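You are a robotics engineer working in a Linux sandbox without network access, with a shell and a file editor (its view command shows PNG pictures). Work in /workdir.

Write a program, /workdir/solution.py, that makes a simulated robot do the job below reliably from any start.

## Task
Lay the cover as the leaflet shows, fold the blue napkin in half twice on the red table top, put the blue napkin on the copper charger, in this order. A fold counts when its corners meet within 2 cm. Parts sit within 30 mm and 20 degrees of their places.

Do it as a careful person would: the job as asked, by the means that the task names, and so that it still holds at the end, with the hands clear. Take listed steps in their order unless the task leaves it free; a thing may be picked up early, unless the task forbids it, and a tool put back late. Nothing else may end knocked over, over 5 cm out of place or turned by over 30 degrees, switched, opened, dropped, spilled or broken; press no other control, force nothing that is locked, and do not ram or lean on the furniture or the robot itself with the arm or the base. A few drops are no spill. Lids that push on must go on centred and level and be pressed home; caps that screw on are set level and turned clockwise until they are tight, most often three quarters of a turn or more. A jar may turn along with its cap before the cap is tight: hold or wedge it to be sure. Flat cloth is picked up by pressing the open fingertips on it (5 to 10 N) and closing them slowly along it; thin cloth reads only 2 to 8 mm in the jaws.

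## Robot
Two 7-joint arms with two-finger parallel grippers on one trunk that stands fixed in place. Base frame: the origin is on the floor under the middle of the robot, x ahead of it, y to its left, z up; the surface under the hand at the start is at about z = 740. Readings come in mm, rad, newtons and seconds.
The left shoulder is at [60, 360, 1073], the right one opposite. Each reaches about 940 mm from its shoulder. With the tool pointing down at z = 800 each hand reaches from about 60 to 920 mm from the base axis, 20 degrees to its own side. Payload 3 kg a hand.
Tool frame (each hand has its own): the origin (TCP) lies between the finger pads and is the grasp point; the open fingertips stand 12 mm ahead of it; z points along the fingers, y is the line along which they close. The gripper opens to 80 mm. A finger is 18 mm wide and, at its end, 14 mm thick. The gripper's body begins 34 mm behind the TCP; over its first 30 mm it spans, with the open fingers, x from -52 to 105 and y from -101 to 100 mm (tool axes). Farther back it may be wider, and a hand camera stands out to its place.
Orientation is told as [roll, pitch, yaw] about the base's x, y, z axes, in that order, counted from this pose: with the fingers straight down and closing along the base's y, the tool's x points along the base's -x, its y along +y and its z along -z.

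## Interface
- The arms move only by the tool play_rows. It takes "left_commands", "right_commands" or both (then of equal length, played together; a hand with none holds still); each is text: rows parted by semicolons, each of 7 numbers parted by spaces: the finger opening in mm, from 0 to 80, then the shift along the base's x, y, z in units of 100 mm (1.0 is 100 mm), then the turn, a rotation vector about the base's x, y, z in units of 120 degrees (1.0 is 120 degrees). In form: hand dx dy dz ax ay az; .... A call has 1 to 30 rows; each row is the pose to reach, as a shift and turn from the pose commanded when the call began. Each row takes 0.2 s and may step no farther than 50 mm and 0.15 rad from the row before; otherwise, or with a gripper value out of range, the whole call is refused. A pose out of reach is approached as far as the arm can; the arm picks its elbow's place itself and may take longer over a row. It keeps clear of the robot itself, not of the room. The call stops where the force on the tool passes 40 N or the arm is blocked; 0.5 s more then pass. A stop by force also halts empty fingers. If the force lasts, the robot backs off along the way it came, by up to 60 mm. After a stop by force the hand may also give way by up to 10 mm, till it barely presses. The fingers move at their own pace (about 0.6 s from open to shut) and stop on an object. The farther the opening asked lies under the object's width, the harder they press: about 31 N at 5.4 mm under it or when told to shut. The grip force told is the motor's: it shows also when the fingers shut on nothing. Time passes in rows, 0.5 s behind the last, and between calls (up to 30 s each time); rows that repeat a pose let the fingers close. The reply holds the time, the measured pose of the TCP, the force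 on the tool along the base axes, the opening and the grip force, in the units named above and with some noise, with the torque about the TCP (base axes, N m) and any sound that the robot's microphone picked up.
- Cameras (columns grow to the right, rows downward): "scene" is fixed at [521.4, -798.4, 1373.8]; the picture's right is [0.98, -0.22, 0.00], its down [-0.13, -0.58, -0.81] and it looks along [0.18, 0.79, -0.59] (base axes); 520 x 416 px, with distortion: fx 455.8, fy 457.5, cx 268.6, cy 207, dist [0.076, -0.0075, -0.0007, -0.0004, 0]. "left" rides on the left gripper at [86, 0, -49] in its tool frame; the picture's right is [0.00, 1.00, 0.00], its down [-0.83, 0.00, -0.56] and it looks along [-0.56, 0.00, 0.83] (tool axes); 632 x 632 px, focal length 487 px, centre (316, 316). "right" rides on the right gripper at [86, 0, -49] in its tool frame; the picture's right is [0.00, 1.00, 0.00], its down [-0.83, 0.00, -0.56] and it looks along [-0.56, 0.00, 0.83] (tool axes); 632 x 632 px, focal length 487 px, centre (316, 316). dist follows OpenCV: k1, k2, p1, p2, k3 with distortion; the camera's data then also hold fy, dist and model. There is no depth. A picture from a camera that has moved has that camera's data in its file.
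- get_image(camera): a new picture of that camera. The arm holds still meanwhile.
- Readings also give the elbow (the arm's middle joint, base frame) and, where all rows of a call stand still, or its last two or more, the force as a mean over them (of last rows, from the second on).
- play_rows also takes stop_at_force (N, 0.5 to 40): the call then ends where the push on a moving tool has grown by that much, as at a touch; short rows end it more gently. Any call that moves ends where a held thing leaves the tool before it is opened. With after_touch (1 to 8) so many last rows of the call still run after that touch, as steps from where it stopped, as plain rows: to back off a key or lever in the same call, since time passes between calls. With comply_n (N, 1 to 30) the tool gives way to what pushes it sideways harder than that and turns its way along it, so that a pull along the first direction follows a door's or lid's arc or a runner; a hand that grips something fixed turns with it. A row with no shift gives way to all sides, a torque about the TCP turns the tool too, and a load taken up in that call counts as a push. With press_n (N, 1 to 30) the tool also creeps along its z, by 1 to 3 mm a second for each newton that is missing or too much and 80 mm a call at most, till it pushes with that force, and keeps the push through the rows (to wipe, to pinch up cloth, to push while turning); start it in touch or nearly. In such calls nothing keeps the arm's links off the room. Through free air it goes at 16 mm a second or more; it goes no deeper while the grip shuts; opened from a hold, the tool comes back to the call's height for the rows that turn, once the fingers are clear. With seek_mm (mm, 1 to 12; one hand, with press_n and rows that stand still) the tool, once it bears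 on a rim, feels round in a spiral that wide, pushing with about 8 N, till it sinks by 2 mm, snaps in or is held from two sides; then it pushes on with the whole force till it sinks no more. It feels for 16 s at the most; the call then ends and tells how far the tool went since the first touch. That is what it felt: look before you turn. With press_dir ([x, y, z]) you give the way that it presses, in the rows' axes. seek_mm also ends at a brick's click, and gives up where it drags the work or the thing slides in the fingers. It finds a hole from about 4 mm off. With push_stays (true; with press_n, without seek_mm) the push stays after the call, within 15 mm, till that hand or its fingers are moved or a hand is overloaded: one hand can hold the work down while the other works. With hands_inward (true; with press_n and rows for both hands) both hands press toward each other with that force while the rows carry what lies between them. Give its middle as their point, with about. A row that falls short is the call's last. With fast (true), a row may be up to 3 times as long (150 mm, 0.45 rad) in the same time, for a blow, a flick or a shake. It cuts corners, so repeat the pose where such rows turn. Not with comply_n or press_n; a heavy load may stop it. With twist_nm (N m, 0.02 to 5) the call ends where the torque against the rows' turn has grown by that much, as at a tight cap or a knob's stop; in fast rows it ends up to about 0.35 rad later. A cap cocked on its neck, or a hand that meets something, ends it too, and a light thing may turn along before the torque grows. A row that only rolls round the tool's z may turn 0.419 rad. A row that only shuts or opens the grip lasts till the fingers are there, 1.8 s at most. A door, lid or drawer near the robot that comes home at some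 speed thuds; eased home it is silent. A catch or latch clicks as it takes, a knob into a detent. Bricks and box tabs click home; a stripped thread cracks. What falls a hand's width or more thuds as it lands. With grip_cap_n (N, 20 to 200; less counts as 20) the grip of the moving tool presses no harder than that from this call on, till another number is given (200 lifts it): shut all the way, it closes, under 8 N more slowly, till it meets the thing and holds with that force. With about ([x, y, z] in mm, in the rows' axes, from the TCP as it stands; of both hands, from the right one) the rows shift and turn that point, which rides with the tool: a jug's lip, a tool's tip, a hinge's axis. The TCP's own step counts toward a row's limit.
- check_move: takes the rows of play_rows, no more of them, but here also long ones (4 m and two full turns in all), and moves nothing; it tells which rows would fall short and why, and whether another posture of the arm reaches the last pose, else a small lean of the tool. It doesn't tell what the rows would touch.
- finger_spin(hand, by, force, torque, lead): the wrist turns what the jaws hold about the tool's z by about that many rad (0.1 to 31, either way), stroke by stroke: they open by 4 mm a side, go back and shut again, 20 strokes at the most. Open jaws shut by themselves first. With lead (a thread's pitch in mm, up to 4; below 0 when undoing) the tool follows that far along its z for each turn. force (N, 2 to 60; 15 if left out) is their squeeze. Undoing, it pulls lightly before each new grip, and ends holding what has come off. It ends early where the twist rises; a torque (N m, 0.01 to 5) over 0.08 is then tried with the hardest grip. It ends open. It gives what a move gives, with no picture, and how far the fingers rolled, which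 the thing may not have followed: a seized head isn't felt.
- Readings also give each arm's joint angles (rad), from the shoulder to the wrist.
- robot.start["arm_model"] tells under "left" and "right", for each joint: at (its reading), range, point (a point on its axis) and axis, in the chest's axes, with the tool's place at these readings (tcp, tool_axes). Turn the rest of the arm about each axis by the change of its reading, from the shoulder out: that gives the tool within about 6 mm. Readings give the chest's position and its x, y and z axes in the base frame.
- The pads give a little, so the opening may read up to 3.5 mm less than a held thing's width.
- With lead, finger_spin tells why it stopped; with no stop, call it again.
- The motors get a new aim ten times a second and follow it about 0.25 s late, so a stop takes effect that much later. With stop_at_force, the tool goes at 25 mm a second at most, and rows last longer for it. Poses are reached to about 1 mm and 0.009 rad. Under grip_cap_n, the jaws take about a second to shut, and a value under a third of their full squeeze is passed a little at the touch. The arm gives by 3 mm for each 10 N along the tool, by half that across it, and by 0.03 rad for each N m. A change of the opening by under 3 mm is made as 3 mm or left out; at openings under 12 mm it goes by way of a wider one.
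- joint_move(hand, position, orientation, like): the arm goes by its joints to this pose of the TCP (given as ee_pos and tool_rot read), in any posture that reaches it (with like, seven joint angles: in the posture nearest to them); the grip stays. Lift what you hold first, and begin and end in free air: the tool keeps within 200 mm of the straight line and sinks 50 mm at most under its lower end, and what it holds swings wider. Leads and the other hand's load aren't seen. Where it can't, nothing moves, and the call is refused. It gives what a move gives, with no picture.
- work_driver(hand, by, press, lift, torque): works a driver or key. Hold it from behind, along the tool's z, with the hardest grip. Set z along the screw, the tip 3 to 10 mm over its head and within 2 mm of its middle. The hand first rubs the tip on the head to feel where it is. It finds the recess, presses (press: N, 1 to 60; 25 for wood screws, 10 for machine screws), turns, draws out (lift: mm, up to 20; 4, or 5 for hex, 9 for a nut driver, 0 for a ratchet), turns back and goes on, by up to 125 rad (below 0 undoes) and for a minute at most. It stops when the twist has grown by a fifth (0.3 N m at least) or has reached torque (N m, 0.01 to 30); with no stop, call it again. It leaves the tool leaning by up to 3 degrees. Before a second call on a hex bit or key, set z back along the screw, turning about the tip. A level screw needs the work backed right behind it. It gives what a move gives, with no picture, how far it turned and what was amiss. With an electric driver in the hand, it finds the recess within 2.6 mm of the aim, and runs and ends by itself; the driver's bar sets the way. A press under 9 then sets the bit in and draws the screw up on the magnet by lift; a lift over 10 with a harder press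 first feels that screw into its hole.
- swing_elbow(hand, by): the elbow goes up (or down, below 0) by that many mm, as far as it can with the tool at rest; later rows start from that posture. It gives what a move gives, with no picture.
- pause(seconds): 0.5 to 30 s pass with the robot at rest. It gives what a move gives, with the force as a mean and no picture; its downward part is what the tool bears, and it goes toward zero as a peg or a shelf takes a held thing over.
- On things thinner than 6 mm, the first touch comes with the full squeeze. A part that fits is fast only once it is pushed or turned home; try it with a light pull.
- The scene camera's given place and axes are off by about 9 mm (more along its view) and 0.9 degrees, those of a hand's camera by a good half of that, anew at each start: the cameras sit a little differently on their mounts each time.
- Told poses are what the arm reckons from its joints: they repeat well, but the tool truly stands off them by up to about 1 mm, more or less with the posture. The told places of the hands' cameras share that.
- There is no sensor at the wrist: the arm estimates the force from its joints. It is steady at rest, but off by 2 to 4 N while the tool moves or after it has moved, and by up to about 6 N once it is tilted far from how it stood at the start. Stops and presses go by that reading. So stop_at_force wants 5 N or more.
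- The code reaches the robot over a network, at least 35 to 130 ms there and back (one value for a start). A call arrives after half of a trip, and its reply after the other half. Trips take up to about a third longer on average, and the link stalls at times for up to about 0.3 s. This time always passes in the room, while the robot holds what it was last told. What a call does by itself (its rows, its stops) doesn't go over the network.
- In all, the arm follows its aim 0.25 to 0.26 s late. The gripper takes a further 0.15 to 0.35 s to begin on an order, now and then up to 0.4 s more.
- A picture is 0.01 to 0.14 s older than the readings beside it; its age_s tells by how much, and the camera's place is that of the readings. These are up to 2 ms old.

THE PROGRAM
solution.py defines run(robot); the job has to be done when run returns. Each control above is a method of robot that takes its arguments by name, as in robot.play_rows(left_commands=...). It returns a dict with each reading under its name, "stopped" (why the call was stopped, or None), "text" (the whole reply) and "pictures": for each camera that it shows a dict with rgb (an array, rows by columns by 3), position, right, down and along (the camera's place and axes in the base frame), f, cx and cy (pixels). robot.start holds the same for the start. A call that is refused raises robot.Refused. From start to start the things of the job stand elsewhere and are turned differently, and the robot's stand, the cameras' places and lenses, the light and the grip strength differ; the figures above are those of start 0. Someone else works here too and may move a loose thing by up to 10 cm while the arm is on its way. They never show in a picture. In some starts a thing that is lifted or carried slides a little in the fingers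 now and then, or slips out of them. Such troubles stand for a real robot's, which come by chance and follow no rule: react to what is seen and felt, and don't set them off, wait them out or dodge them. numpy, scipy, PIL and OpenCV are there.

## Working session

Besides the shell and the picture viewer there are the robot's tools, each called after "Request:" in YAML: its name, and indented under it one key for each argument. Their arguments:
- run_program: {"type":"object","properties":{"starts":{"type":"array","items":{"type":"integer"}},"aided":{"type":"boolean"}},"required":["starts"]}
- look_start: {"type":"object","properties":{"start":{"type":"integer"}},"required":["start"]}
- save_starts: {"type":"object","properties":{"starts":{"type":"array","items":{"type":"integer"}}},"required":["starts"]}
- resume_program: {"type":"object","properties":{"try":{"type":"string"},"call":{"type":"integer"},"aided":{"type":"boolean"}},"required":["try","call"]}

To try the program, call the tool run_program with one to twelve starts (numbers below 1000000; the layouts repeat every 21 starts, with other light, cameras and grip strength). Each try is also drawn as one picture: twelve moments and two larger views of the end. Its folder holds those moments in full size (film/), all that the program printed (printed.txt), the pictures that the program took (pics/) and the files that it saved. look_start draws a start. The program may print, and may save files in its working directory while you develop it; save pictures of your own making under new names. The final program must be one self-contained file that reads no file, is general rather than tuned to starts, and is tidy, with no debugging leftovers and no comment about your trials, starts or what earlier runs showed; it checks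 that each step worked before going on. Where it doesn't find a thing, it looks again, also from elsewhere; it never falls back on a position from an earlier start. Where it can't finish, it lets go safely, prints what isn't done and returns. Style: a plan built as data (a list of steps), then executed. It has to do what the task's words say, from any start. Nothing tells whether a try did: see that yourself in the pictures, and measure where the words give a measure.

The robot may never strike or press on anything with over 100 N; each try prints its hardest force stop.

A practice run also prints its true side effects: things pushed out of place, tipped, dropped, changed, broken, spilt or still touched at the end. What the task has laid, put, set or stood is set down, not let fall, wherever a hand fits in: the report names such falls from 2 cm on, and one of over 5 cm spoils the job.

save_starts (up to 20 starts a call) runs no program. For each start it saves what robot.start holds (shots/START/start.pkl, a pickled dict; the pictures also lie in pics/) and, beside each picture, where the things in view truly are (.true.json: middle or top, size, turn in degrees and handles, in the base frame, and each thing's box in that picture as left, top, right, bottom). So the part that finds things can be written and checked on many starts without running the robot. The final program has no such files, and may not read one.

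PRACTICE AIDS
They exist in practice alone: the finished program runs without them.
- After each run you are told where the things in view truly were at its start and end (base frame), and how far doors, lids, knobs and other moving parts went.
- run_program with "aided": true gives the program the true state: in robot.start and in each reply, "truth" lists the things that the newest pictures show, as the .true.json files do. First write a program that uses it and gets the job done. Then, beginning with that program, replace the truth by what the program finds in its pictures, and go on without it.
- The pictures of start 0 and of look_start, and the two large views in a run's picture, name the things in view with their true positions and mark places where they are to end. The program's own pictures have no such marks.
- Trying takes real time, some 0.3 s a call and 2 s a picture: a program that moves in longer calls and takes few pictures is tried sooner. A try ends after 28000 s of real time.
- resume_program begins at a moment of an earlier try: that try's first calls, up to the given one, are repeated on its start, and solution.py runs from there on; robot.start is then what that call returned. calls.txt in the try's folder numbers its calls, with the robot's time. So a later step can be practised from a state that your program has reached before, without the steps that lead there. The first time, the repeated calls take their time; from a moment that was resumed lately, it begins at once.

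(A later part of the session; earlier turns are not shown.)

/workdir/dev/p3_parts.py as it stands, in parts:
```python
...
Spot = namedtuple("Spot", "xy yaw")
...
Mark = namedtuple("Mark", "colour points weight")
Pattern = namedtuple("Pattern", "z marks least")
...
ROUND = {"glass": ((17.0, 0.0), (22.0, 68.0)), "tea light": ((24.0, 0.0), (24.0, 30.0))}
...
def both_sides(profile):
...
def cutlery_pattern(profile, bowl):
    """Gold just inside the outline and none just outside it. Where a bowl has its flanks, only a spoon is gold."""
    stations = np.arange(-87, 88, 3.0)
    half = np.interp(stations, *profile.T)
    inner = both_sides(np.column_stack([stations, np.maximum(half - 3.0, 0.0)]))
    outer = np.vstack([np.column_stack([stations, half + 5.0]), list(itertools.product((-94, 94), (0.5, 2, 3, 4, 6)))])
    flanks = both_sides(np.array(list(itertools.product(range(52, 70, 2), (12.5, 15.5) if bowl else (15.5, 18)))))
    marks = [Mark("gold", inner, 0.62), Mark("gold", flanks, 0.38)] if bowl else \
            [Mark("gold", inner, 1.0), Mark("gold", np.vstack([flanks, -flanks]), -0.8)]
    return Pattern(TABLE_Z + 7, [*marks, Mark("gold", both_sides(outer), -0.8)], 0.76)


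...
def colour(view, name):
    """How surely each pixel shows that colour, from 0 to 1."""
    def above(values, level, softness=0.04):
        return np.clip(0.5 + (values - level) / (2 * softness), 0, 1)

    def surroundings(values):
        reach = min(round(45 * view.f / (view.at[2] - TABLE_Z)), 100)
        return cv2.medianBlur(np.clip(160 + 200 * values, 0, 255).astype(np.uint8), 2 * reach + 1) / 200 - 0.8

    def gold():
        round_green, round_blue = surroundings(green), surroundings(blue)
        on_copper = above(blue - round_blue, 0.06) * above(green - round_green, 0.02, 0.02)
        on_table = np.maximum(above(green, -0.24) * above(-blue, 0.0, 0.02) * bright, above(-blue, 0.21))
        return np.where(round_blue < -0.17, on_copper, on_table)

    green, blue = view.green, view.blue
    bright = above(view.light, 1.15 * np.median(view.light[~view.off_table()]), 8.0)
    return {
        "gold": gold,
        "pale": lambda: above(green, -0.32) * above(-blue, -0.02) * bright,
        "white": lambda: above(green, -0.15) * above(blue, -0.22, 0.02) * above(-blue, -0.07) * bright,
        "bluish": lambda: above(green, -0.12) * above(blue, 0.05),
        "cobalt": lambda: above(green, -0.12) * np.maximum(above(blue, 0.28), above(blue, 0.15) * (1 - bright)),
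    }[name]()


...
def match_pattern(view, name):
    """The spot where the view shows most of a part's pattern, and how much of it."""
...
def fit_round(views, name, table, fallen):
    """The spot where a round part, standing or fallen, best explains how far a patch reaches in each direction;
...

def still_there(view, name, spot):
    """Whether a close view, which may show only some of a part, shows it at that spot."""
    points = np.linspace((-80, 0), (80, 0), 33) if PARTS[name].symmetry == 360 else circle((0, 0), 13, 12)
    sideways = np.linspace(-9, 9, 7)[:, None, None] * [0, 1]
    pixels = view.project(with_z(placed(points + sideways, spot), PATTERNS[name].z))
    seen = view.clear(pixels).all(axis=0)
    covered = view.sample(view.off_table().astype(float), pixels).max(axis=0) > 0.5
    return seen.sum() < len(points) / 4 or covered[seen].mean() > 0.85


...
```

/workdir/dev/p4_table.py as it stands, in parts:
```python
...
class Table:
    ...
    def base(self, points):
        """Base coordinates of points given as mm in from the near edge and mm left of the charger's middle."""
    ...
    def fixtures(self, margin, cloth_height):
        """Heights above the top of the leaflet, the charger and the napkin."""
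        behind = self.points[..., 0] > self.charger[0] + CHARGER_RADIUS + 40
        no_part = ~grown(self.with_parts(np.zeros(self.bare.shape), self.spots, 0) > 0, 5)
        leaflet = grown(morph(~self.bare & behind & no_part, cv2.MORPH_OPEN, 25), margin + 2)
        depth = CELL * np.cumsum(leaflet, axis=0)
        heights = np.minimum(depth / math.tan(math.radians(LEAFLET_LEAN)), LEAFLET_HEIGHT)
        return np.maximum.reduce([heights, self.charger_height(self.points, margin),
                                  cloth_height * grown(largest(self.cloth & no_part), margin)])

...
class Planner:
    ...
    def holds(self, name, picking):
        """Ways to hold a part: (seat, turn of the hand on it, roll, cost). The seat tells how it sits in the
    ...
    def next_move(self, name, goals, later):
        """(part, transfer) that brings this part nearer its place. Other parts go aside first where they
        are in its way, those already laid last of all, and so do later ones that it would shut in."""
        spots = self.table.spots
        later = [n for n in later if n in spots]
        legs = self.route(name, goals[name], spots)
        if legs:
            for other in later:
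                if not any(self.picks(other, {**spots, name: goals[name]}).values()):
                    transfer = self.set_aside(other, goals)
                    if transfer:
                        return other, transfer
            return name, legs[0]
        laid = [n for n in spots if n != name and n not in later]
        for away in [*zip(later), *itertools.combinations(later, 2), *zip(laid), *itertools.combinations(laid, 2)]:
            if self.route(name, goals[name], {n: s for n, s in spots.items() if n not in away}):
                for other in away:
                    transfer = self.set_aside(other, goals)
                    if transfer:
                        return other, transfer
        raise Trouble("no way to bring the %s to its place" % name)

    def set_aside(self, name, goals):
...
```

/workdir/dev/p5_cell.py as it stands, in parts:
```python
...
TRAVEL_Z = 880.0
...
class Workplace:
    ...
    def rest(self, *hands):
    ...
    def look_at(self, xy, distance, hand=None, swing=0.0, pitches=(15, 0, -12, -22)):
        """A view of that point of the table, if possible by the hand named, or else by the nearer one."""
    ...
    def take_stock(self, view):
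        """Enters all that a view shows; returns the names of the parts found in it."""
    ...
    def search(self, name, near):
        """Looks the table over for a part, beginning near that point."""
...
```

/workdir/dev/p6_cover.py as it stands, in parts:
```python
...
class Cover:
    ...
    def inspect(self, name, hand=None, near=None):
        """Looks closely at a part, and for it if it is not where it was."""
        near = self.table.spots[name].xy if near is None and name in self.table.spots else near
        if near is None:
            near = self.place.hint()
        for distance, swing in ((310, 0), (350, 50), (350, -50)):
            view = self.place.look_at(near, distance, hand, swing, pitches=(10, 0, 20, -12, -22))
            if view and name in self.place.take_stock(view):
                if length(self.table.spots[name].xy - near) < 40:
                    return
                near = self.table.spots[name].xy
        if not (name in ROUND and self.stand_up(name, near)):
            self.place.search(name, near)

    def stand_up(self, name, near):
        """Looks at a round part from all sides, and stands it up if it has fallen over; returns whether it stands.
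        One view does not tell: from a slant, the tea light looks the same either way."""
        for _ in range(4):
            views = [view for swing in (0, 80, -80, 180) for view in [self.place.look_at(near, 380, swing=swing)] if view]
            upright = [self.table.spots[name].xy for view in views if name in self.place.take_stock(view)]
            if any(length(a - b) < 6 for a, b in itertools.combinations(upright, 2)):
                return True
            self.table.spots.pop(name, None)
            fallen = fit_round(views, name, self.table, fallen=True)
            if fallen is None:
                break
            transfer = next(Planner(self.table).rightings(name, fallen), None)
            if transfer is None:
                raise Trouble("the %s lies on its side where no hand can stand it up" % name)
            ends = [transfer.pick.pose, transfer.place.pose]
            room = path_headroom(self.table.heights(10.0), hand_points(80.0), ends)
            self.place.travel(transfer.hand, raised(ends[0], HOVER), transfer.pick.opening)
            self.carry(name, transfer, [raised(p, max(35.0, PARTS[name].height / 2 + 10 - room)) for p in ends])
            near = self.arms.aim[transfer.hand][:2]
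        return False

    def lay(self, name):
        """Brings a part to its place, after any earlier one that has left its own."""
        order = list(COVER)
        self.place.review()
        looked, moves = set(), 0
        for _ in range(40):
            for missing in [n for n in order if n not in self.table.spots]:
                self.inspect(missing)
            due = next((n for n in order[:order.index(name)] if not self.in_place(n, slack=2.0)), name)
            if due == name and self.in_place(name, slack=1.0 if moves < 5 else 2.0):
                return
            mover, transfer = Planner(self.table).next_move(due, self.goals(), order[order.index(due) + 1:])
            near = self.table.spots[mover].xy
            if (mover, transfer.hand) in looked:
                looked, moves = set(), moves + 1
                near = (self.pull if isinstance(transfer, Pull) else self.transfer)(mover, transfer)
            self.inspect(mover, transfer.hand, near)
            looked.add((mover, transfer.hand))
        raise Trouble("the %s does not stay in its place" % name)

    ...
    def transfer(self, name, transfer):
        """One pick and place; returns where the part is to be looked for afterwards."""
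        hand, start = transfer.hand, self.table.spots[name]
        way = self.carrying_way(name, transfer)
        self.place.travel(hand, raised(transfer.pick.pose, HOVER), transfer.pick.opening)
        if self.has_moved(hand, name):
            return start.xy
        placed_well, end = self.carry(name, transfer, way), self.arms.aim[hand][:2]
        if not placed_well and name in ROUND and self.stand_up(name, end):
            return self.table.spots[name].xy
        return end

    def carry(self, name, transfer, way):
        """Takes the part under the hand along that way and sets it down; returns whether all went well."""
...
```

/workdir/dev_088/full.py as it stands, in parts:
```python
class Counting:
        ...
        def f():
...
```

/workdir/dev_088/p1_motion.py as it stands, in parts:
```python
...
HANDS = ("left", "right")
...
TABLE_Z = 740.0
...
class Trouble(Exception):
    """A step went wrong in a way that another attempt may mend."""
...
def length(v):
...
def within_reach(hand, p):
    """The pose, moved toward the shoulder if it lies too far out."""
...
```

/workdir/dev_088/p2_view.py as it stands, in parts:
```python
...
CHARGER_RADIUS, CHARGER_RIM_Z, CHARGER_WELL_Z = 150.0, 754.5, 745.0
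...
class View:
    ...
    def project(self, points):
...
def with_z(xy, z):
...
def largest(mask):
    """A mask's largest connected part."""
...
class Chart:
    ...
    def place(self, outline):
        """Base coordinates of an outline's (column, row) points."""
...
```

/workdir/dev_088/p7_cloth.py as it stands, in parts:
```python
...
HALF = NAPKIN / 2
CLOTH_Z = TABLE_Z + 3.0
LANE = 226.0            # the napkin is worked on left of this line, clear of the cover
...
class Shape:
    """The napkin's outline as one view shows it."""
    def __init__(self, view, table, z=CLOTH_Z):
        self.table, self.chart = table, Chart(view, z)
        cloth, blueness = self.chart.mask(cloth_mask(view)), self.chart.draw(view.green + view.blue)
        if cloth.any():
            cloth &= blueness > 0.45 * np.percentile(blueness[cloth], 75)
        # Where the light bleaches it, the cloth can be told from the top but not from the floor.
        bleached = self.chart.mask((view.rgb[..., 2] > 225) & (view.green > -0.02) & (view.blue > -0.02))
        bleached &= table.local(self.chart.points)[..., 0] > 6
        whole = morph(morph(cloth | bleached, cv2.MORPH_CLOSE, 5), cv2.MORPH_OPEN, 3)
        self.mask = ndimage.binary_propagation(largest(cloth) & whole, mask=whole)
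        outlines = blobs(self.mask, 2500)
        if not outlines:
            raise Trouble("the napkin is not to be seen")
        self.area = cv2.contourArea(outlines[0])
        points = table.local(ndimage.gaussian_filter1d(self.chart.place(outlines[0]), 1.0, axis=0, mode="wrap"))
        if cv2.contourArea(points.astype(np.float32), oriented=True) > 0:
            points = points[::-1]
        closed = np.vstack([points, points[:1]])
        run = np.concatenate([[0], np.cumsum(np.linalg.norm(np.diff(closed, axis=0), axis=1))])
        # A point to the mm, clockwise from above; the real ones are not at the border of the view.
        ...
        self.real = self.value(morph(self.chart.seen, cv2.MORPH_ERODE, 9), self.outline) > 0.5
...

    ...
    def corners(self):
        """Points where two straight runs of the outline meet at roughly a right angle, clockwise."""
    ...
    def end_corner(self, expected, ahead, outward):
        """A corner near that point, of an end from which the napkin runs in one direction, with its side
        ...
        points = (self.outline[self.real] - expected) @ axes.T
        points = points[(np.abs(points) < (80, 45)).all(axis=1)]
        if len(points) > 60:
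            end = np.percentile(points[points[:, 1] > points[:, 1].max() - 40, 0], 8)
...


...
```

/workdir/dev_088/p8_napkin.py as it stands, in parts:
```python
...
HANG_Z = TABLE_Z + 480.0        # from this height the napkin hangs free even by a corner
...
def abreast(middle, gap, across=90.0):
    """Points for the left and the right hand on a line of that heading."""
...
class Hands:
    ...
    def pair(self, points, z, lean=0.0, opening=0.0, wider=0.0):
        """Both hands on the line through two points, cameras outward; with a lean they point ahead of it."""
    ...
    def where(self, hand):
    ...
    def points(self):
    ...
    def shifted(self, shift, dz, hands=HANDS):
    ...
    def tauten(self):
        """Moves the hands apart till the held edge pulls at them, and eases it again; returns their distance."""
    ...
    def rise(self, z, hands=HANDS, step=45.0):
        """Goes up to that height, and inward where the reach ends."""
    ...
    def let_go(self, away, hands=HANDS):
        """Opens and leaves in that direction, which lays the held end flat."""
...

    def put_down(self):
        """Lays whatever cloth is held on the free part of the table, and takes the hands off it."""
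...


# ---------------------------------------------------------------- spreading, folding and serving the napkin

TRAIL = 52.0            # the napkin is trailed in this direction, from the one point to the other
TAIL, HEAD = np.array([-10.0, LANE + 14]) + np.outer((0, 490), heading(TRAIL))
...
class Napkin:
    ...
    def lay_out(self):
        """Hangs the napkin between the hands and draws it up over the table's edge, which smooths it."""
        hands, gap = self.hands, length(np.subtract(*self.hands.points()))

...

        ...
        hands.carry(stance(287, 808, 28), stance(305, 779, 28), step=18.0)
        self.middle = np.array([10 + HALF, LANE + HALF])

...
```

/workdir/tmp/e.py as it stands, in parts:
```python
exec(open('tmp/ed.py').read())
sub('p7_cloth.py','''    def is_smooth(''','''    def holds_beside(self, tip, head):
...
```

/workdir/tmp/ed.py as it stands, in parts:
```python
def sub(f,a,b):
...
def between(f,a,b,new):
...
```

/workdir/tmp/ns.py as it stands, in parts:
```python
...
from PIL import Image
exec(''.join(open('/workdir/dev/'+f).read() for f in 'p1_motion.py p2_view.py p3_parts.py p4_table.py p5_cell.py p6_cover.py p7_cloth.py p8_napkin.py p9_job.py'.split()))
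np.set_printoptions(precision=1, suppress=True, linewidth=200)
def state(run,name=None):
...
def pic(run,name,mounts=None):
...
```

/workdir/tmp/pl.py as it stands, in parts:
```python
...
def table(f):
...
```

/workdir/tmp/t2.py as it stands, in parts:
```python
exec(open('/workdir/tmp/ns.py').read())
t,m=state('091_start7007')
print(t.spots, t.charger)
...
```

View /workdir/tmp/a.png

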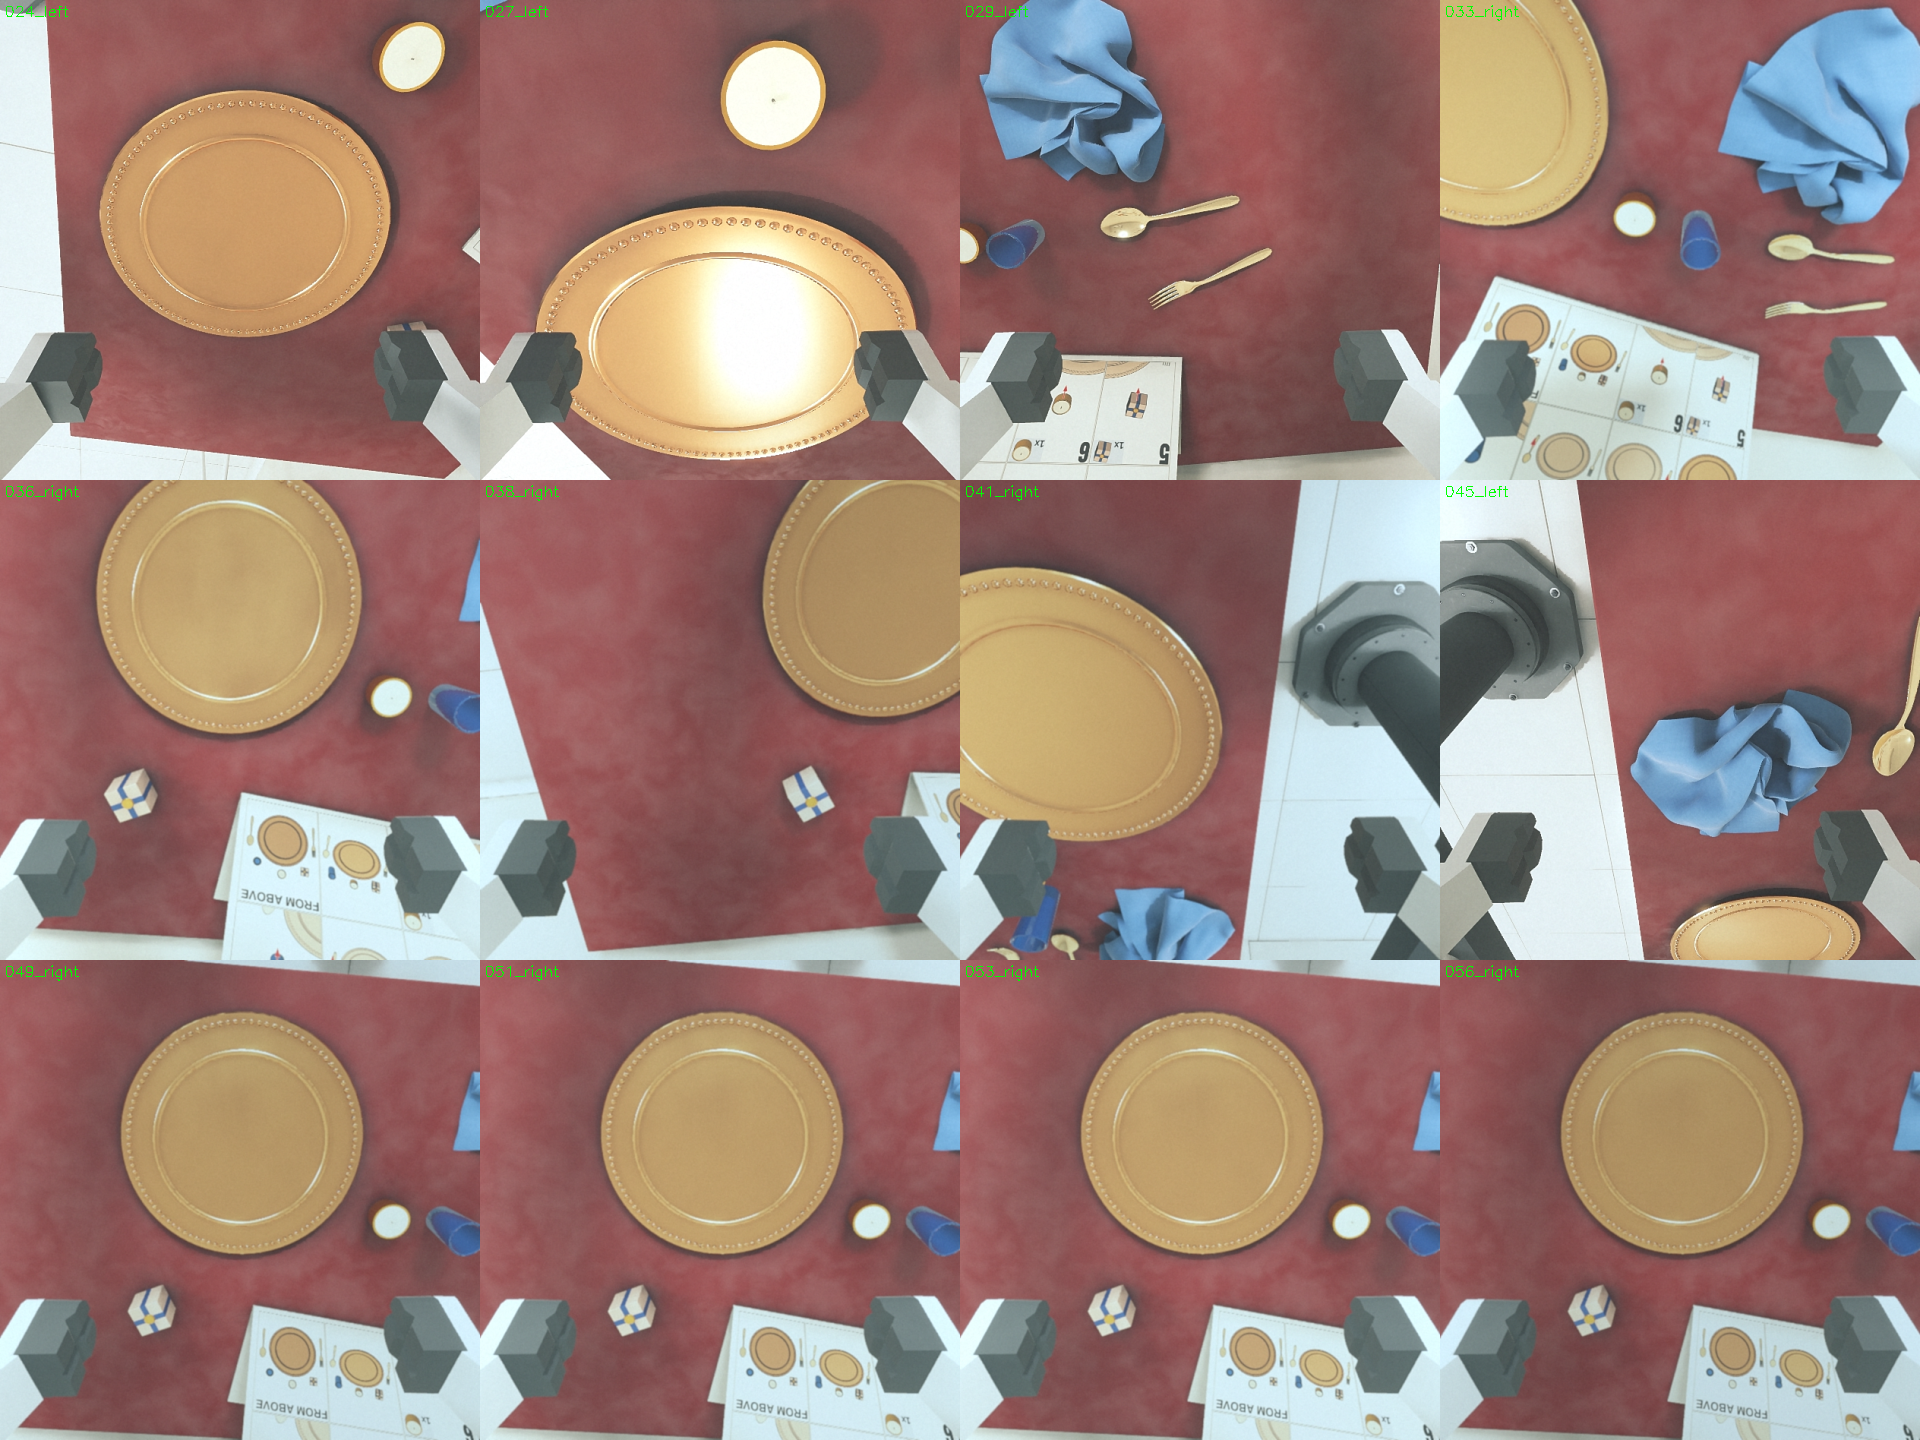

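```bash
cd /workdir; python3 dev/mont.py tmp/a.png 3 632 runs/091_start7004/pics/{178_right,180_right,183_right}.png runs/091_start7000/pics/{378_left,379_right,393_left}.png; cat runs/091_start7004/pics/178_right.json
```

```text
{"position": [675.0, -94.3, 1022.7], "right": [-0.2289, 0.9735, 0.0008], "down": [0.8884, 0.2086, 0.4088], "along": [0.3978, 0.0943, -0.9126], "f": 487.3, "cx": 316.0, "cy": 316.0, "age_s": 0.091}
```

View /workdir/tmp/a.png

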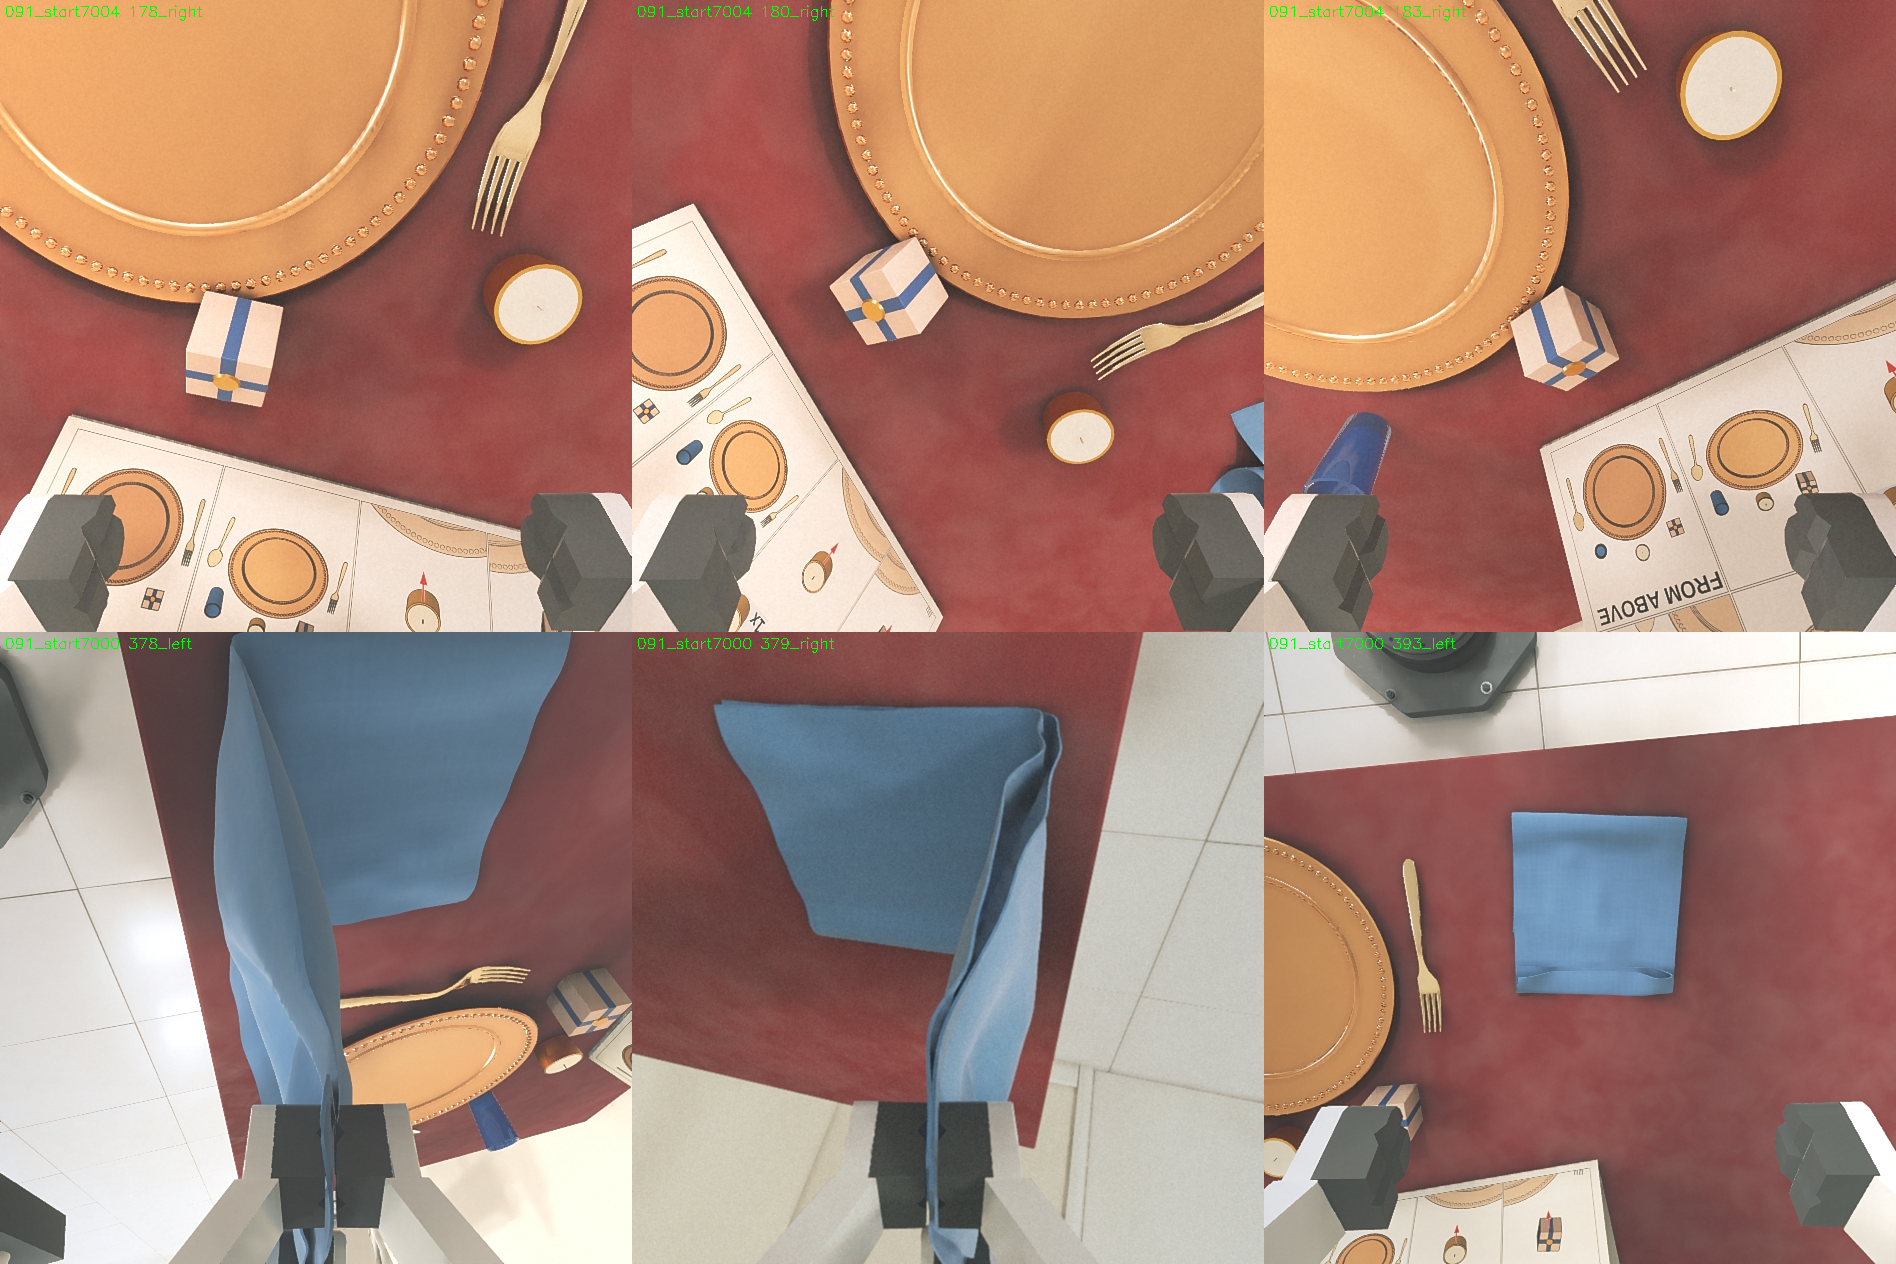

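```bash
cd /workdir; cat > tmp/t8.py <<'E'
exec(open('/workdir/tmp/ns.py').read())
run='091_start7000'; t,m=state(run,'s_314.pkl'); out=[]
for n in ['378_left','379_right','370_right']:
    v=pic(run,n,m); s=Shape(v,t)
    im=np.clip(v.rgb,0,255).astype(np.uint8).copy()
    px=v.project(with_z(t.base(s.outline),CLOTH_Z)).astype(np.int32)
    cv2.polylines(im,[px],True,(255,255,0),1); out.append(im)
    for x,y in [(250,150),(150,100),(350,200),(200,280)]: print(n,v.rgb[y,x],v.green[y,x],v.blue[y,x])
Image.fromarray(np.hstack(out)).save('/workdir/tmp/a.png')
run='091_start7004'; t,m=state(run)
for n in ['178_right','180_right','183_right','185_right']: print(match_pattern(pic(run,n,m),'favour box'))
E
python3 tmp/t8.py
```

```text
378_left [101.6 123.6 142.4] 0.18913607 0.1377709
378_left [85.6 62.5 62.2] -0.29844633 -0.004380987
378_left [ 84.6 107.5 127.4] 0.2291013 0.16424279
378_left [112.2  79.6  79.3] -0.32994005 -0.0029977746
379_right [ 85.5 114.6 138.3] 0.28157702 0.18241727
379_right [ 95.4 128.1 155.5] 0.28443235 0.18844132
379_right [ 74.8  97.9 116. ] 0.25753808 0.16284055
379_right [ 85.4 111.9 133.5] 0.2593273 0.17027505
370_right [125.3 166.5 196.1] 0.276666 0.16023122
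370_right [113.9 136.1 160.6] 0.17223266 0.16115062
370_right [220.5 218.8 209.1] -0.0074511515 -0.044541735
370_right [105.8 140.2 169.5] 0.2722539 0.18533422
(Spot(xy=array([ 829.4, -109.3]), yaw=np.float64(1.5648225302090992)), np.float32(0.72944254))
(Spot(xy=array([ 825.1, -106.9]), yaw=np.float64(-4.319583870415393)), np.float32(0.8110969))
(Spot(xy=array([ 801.7, -113. ]), yaw=np.float64(-24.90612853725922)), np.float32(0.6770575))
(Spot(xy=array([ 801.3, -109.5]), yaw=np.float64(7.086083588267421)), np.float32(0.6999829))
```

View /workdir/tmp/a.png

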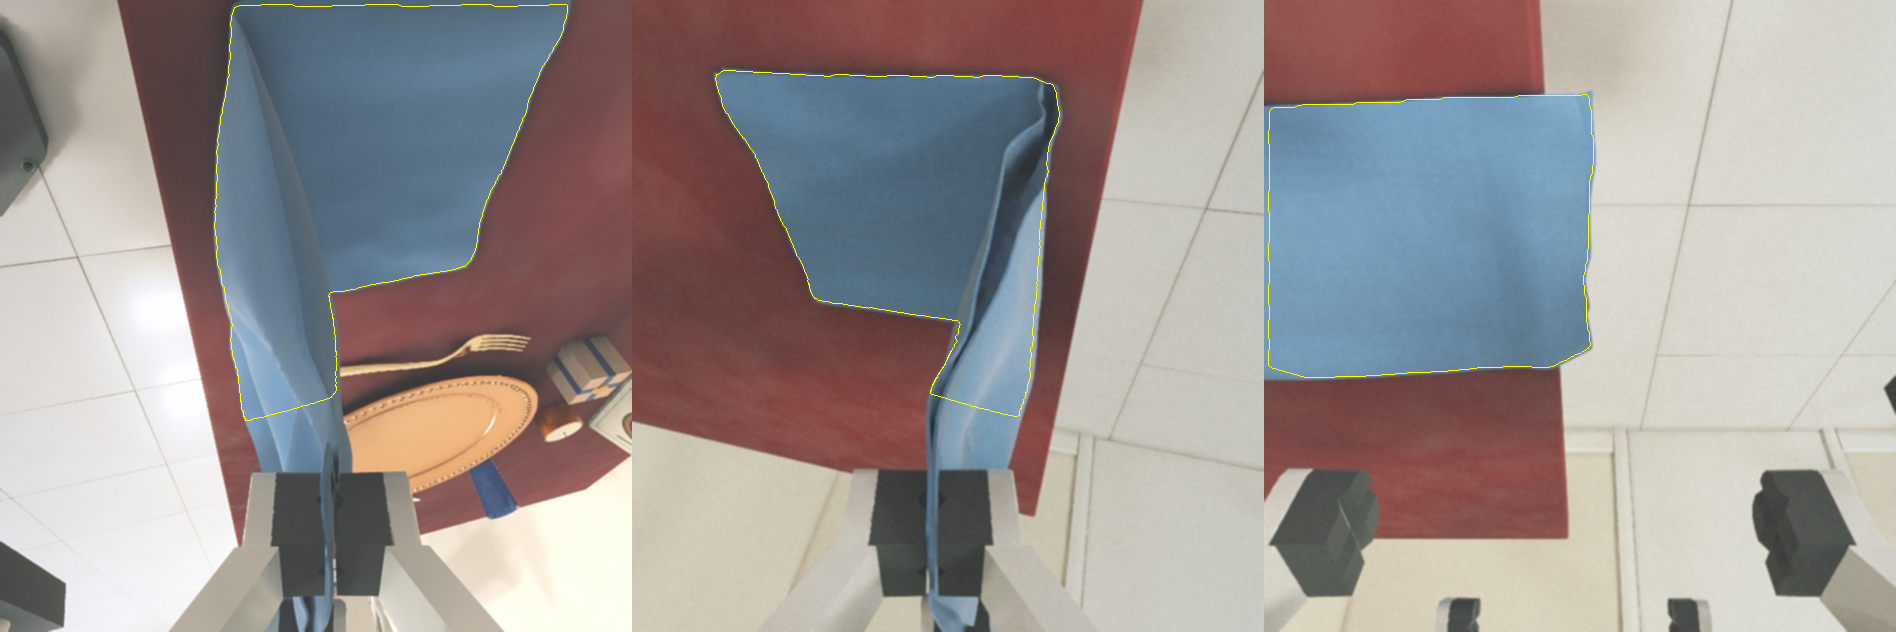

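```bash
cd /workdir; cat > tmp/t8.py <<'E'
exec(open('/workdir/tmp/ns.py').read())
run='091_start7000'; t,m=state(run,'s_314.pkl'); out=[]
for n in ['378_left','379_right']:
    v=pic(run,n,m); s=Shape(v,t)
    o=s.outline[s.real]; o=o[(o[:,0]>100)&(o[:,1]<320)]
    print(n,np.rint(o[::5]).astype(int).tolist())
    print([(c.at,c.legs) for c in s.corners()])
    for e,w in (((190,427),90),((190,261),270)):
        try: print(s.end_corner(np.array(e,float),180,w))
        except Trouble as x: print(x)
E
python3 tmp/t8.py
```

```text
378_left [[179, 319], [180, 314], [181, 310], [182, 305], [183, 300], [184, 295], [184, 290], [183, 285], [179, 282], [175, 280], [170, 280], [165, 280], [160, 280], [155, 280], [150, 280], [145, 280], [140, 279], [135, 278], [130, 278], [125, 278], [120, 278], [115, 278], [110, 277], [105, 276], [100, 276], [100, 195], [101, 190], [101, 185], [101, 180], [102, 175], [102, 170], [103, 166], [103, 161], [104, 156], [104, 151], [102, 146]]
[(array([184.1, 281.4]), [22, 75])]
the napkin's corner is not where it should be
[183.9 280.2]
379_right [[183, 320], [185, 315], [186, 310], [187, 306], [188, 301], [187, 296], [186, 291], [185, 286], [181, 283], [176, 282], [171, 282], [166, 282], [161, 282], [156, 282], [151, 282], [146, 282], [141, 282], [136, 282], [131, 282], [126, 282], [122, 281], [117, 281], [112, 281], [107, 281], [102, 281]]
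[(array([180.5, 444.9]), [75, 75]), (array([185.6, 282.6]), [22, 75]), (array([ 25.5, 278.7]), [22, 30])]
[181.3 444.8]
the napkin's corner is not where it should be
```

```bash
cd /workdir; python3 - <<'E'
exec(open('tmp/ed.py').read())
# 1
sub('p3_parts.py','''    return Pattern(TABLE_Z + 7, [*marks, Mark("gold", both_sides(outer), -0.8)], 0.76)
''','''    beside = both_sides(np.column_stack([stations, half + 10.0]))
    return Pattern(TABLE_Z + 7, [*marks, Mark("gold", both_sides(outer), -0.8), Mark("paper", beside, -0.6)], 0.76)
''')
sub('p3_parts.py','''        "bluish": lambda''','''        "paper": lambda: above(green, -0.1) * above(blue, -0.08) * above(-blue, -0.09, 0.02) * bright,
        "bluish": lambda''')
sub('p3_parts.py','''"""Gold just inside the outline and none just outside it. Where''','''"""Gold just inside the outline, and neither gold nor the leaflet outside it.
    Where''')
# 2
sub('p4_table.py','''        raise Trouble("no way to bring the %s to its place" % name)
''','''        return None, None
''')
sub('p6_cover.py','''            near = self.table.spots[mover].xy
''','''            if mover is None:
                for other in order:
                    self.inspect(other)
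                raise Trouble("no way to bring the %s to its place" % due)
            near = self.table.spots[mover].xy
''')
# 3
sub('p4_table.py','largest(self.cloth & no_part)','self.cloth & no_part')
sub('p7_cloth.py','''        if cloth.any():
            cloth &= blueness > 0.45 * np.percentile(blueness[cloth], 75)
''','''        cloth &= blueness > 0.5 * np.median([0.3, *blueness[cloth & (blueness > 0.2)]])
''')
# 4
sub('p7_cloth.py','''        points = points[(np.abs(points) < (80, 45)).all(axis=1)]
''','''        points = points[(np.abs(points + (0, 15)) < (80, 60)).all(axis=1)]
''')
# 5
between('p8_napkin.py','    def put_down(self):','''

# ---------------------------------------------------------------- spreading''','''    def hang(self, gap, *stances):
        """Carries an edge that is held at two points that far apart through stances: depth, height and lean."""
        side = LANE + max(HALF, gap / 2 + 30)
        self.carry(*(self.pair(abreast((depth, side), gap), z, lean) for depth, z, lean in stances))

    def draw_up(self, gap):
        """Draws the hanging napkin up over the table's edge, which smooths it, till it lies on the top."""
        self.hang(gap, (-40, 1065, 0), (-40, 890, 0), (20, 820, 0), (160, 808, 0))
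        self.hang(gap, (287, 808, 28), (305, 779, 28), step=18.0)

    def put_down(self):
        """Lays whatever cloth is held on the free part of the table, and takes the hands off it."""
        holders = [hand for hand in HANDS if self.holds(hand)]
        if any(self.arms.aim[hand][2] > TABLE_Z + 70 or min(self.where(hand) - (60, LANE)) < 0 for hand in holders):
            with contextlib.suppress(Trouble):
                self.place.rest(*(hand for hand in HANDS if hand not in holders))
                self.rise(1065 if len(holders) == 2 else HANG_Z - 60, holders, step=25.0)
                if len(holders) == 2:
                    self.draw_up(length(np.subtract(*self.points())))
                else:
                    self.carry(*({holders[0]: self.pair(abreast((depth, LANE + 130), 1.0), z)[holders[0]]}
                                 for depth, z in ((60, HANG_Z - 60), (110, 890), (230, 780))))
            return self.put_down() if any(not self.holds(hand) for hand in holders) else self.let_go(0, holders)
        if holders:
            self.let_go(0, holders)
        self.rise(TRAVEL_Z)
''')
sub('p8_napkin.py','''    def hang(self, gap, *stances):''','''    def hang(self, gap, *stances, step=25.0):''')
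sub('p8_napkin.py','''for depth, z, lean in stances))''','''for depth, z, lean in stances), step=step)''')
sub('p8_napkin.py','''            return self.put_down() if any(not self.holds(hand) for hand in holders) else self.let_go(0, holders)
        if holders:
''','''            if not all(map(self.holds, holders)):
                return self.put_down()
        if holders:
''')
between('p8_napkin.py','''        """Hangs the napkin between the hands and draws it up''','''        self.middle = np.array([10 + HALF''','''        """Hangs the napkin between the hands, pulls the held edge straight, and lays it on the table."""
        hands = self.hands
        hands.carry({hand: within_reach(hand, p) for hand, p in hands.shifted((0, 0), 100).items()})
        hands.hang(length(np.subtract(*hands.points())), (100, 1065, 0))
        hands.draw_up(hands.tauten() - 14)
''')
# 6
sub('p3_parts.py','''def still_there(''','''def find_leaning(views, name, table):
    """The rough spot of a part that leans on the charger's rim, where its top shows askew in every view; or None."""
    matches = sorted((match_pattern(view, name) for view in views), key=lambda match: -match[1])
    spots = [spot for spot, share in matches if share > 0.6 and length(spot.xy - table.charger) < CHARGER_RADIUS + 48]
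    places = [spot.xy for spot in spots if length(spot.xy - spots[0].xy) < 35]
    return Spot(np.mean(places, axis=0), spots[0].yaw) if len(places) > 1 else None


def still_there(''')
between('p6_cover.py','        if not (name in ROUND and self.stand_up','''            if fallen is None:''','''        if not self.make_out(name, near):
            self.place.search(name, near)

    def make_out(self, name, near):
        """Looks from all sides at a part that may have been dropped, and stands it up if it has fallen over;
        returns whether it can now be taken. From a slant, the tea light looks the same standing or lying."""
        for _ in range(4):
            views = [view for swing in (0, 80, -80, 180) for view in [self.place.look_at(near, 380, swing=swing)] if view]
            upright = [self.table.spots[name].xy for view in views if name in self.place.take_stock(view)]
            if any(length(a - b) < 6 for a, b in itertools.combinations(upright, 2)):
                return True
            self.table.spots.pop(name, None)
            fallen = fit_round(views, name, self.table, fallen=True) if name in ROUND else None
''')
sub('p6_cover.py','''            if fallen is None:
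                break
''','''            if fallen is None:
                leaning = find_leaning(views, name, self.table)
                self.table.spots.update({name: leaning} if leaning else {})
                return leaning is not None
''')
sub('p6_cover.py','''name in ROUND and self.stand_up(name, end)''','''name in ROUND and self.make_out(name, end)''')
E
cat > tmp/t9.py <<'E'
exec(open('/workdir/tmp/ns.py').read())
import os,types,time
old={}
exec(''.join(open('/workdir/dev_088/'+f).read() for f in 'p1_motion.py p2_view.py p3_parts.py p4_table.py p5_cell.py p6_cover.py p7_cloth.py'.split()),old)
t,m=state('091_start7004'); print(find_leaning([pic('091_start7004',n,m) for n in ['178_right','180_right','183_right','185_right']],'favour box',t))
t,m=state('091_start7007')
for n in '029_left 033_right 036_right 038_right 049_right'.split():
    v=pic('091_start7007',n,m); print(n,match_pattern(v,'fork'),old['match_pattern'](v,'fork')[1])
rng=np.random.default_rng(0)
for run in sorted(glob.glob('runs/091*')+glob.glob('runs/087*')):
    run=run[5:]
    t,m=state(run); names=sorted(f[:-4] for f in os.listdir('/workdir/runs/%s/pics'%run) if f.endswith('png') and 'scene' not in f)
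    line=[]
    for n in list(rng.choice(names[18:],6)):
        v=pic(run,n,m)
        for p in ('fork','spoon'):
            a,b=match_pattern(v,p)[1],old['match_pattern'](v,p)[1]
            if b>0.7 and abs(a-b)>0.02: line.append((n,p,round(float(b),2),round(float(a),2)))
        try: a=Shape(v,t).area
        except Exception: a=0
        try: b=old['Shape'](v,t).area
        except Exception: b=0
        if abs(a-b)>0.01*max(a,b): line.append((n,'area',int(b),int(a)))
    print(run,line,flush=True)
E
python3 tmp/t9.py; sed -i 's/091_start7007/087_start6203/' tmp/t2.py; python3 tmp/t2.py | head -12 | cut -c1-100
```

```text
Spot(xy=array([ 814.4, -109.7]), yaw=np.float64(-4.319583870415393))
029_left (Spot(xy=array([822. , 236.8]), yaw=np.float64(-71.72331644639843)), np.float32(0.96974033)) 0.96974033
033_right (Spot(xy=array([733.9, 192.5]), yaw=np.float64(-81.12003955767045)), np.float32(0.6278843)) 0.6278843
036_right (Spot(xy=array([ 976.3, -242.2]), yaw=np.float64(-6.298503376509643)), np.float32(0.50881445)) 0.7855877
038_right (Spot(xy=array([ 748.2, -228.3]), yaw=np.float64(109.81475938062908)), np.float32(0.0)) 0.0
049_right (Spot(xy=array([ 974.5, -241.7]), yaw=np.float64(-4.797646746891019)), np.float32(0.46647325)) 0.7559732
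087_start6200 []
087_start6201 []
087_start6202 []
087_start6203 []
087_start6204 []
087_start6205 []
087_start6206 []
087_start6207 [(np.str_('300_right'), 'area', 37988, 37240), (np.str_('299_left'), 'area', 23194, 22661)]
087_start6208 [(np.str_('312_left'), 'area', 34484, 34072)]
087_start6209 [(np.str_('278_right'), 'area', 37327, 36908)]
087_start6210 []
087_start6211 []
091_start7000 []
091_start7001 [(np.str_('309_left'), 'area', 31159, 30780)]
091_start7002 [(np.str_('320_right'), 'area', 33492, 30316)]
091_start7004 []
091_start7005 []
091_start7006 [(np.str_('322_right'), 'area', 28200, 27838)]
091_start7007 [(np.str_('053_right'), 'fork', 0.75, 0.47), (np.str_('053_right'), 'area', 23426, 0), (np.str_('049_right'), 'fork', 0.76, 0.47), (np.str_('049_right'), 'area', 23402, 0), (np.str_('051_right'), 'fork', 0.76, 0.46), (np.str_('051_right'), 'area', 23381, 0), (np.str_('056_right'), 'fork', 0.75, 0.46), (np.str_('056_right'), 'area', 23380, 0), (np.str_('051_right'), 'fork', 0.76, 0.46), (np.str_('051_right'), 'area', 23381, 0)]
091_start7008 []
091_start7009 []
091_start7010 [(np.str_('279_right'), 'area', 32748, 31853)]
091_start7011 []
091_start7012 [(np.str_('316_left'), 'area', 34558, 34080)]
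{'fork': Spot(xy=array([826.9, 331.6]), yaw=np.float64(-88.82263502726164)), 'spoon': Spot(xy=array(
fork {'left': 60, 'right': 0}
spoon {'left': 56, 'right': 0}
tea light {'left': 12, 'right': 3}
glass {'left': 13, 'right': 13}
favour box {'left': 0, 'right': 21}
('spoon',) False
('glass',) True
('favour box',) False
('tea light',) False
('spoon', 'glass') True
('spoon', 'favour box') False
```

```bash
cd /workdir; sed -i 's/blueness > 0.5 \* np.median/blueness > 0.45 * np.median/' dev/p7_cloth.py; cat > tmp/t8.py <<'E'
exec(open('/workdir/tmp/ns.py').read())
out=[]
for run,n in [('091_start7002','320_right'),('091_start7010','279_right'),('087_start6207','299_left')]:
    t,m=state(run); v=pic(run,n,m); s=Shape(v,t)
    im=np.clip(v.rgb,0,255).astype(np.uint8).copy()
    px=v.project(with_z(t.base(s.outline),CLOTH_Z)).astype(np.int32)
    cv2.polylines(im,[px],True,(255,255,0),1); out.append(im); print(s.area)
Image.fromarray(np.hstack(out)).save('/workdir/tmp/a.png')
E
python3 tmp/t8.py
```

```text
33952.0
33078.0
23576.5
```

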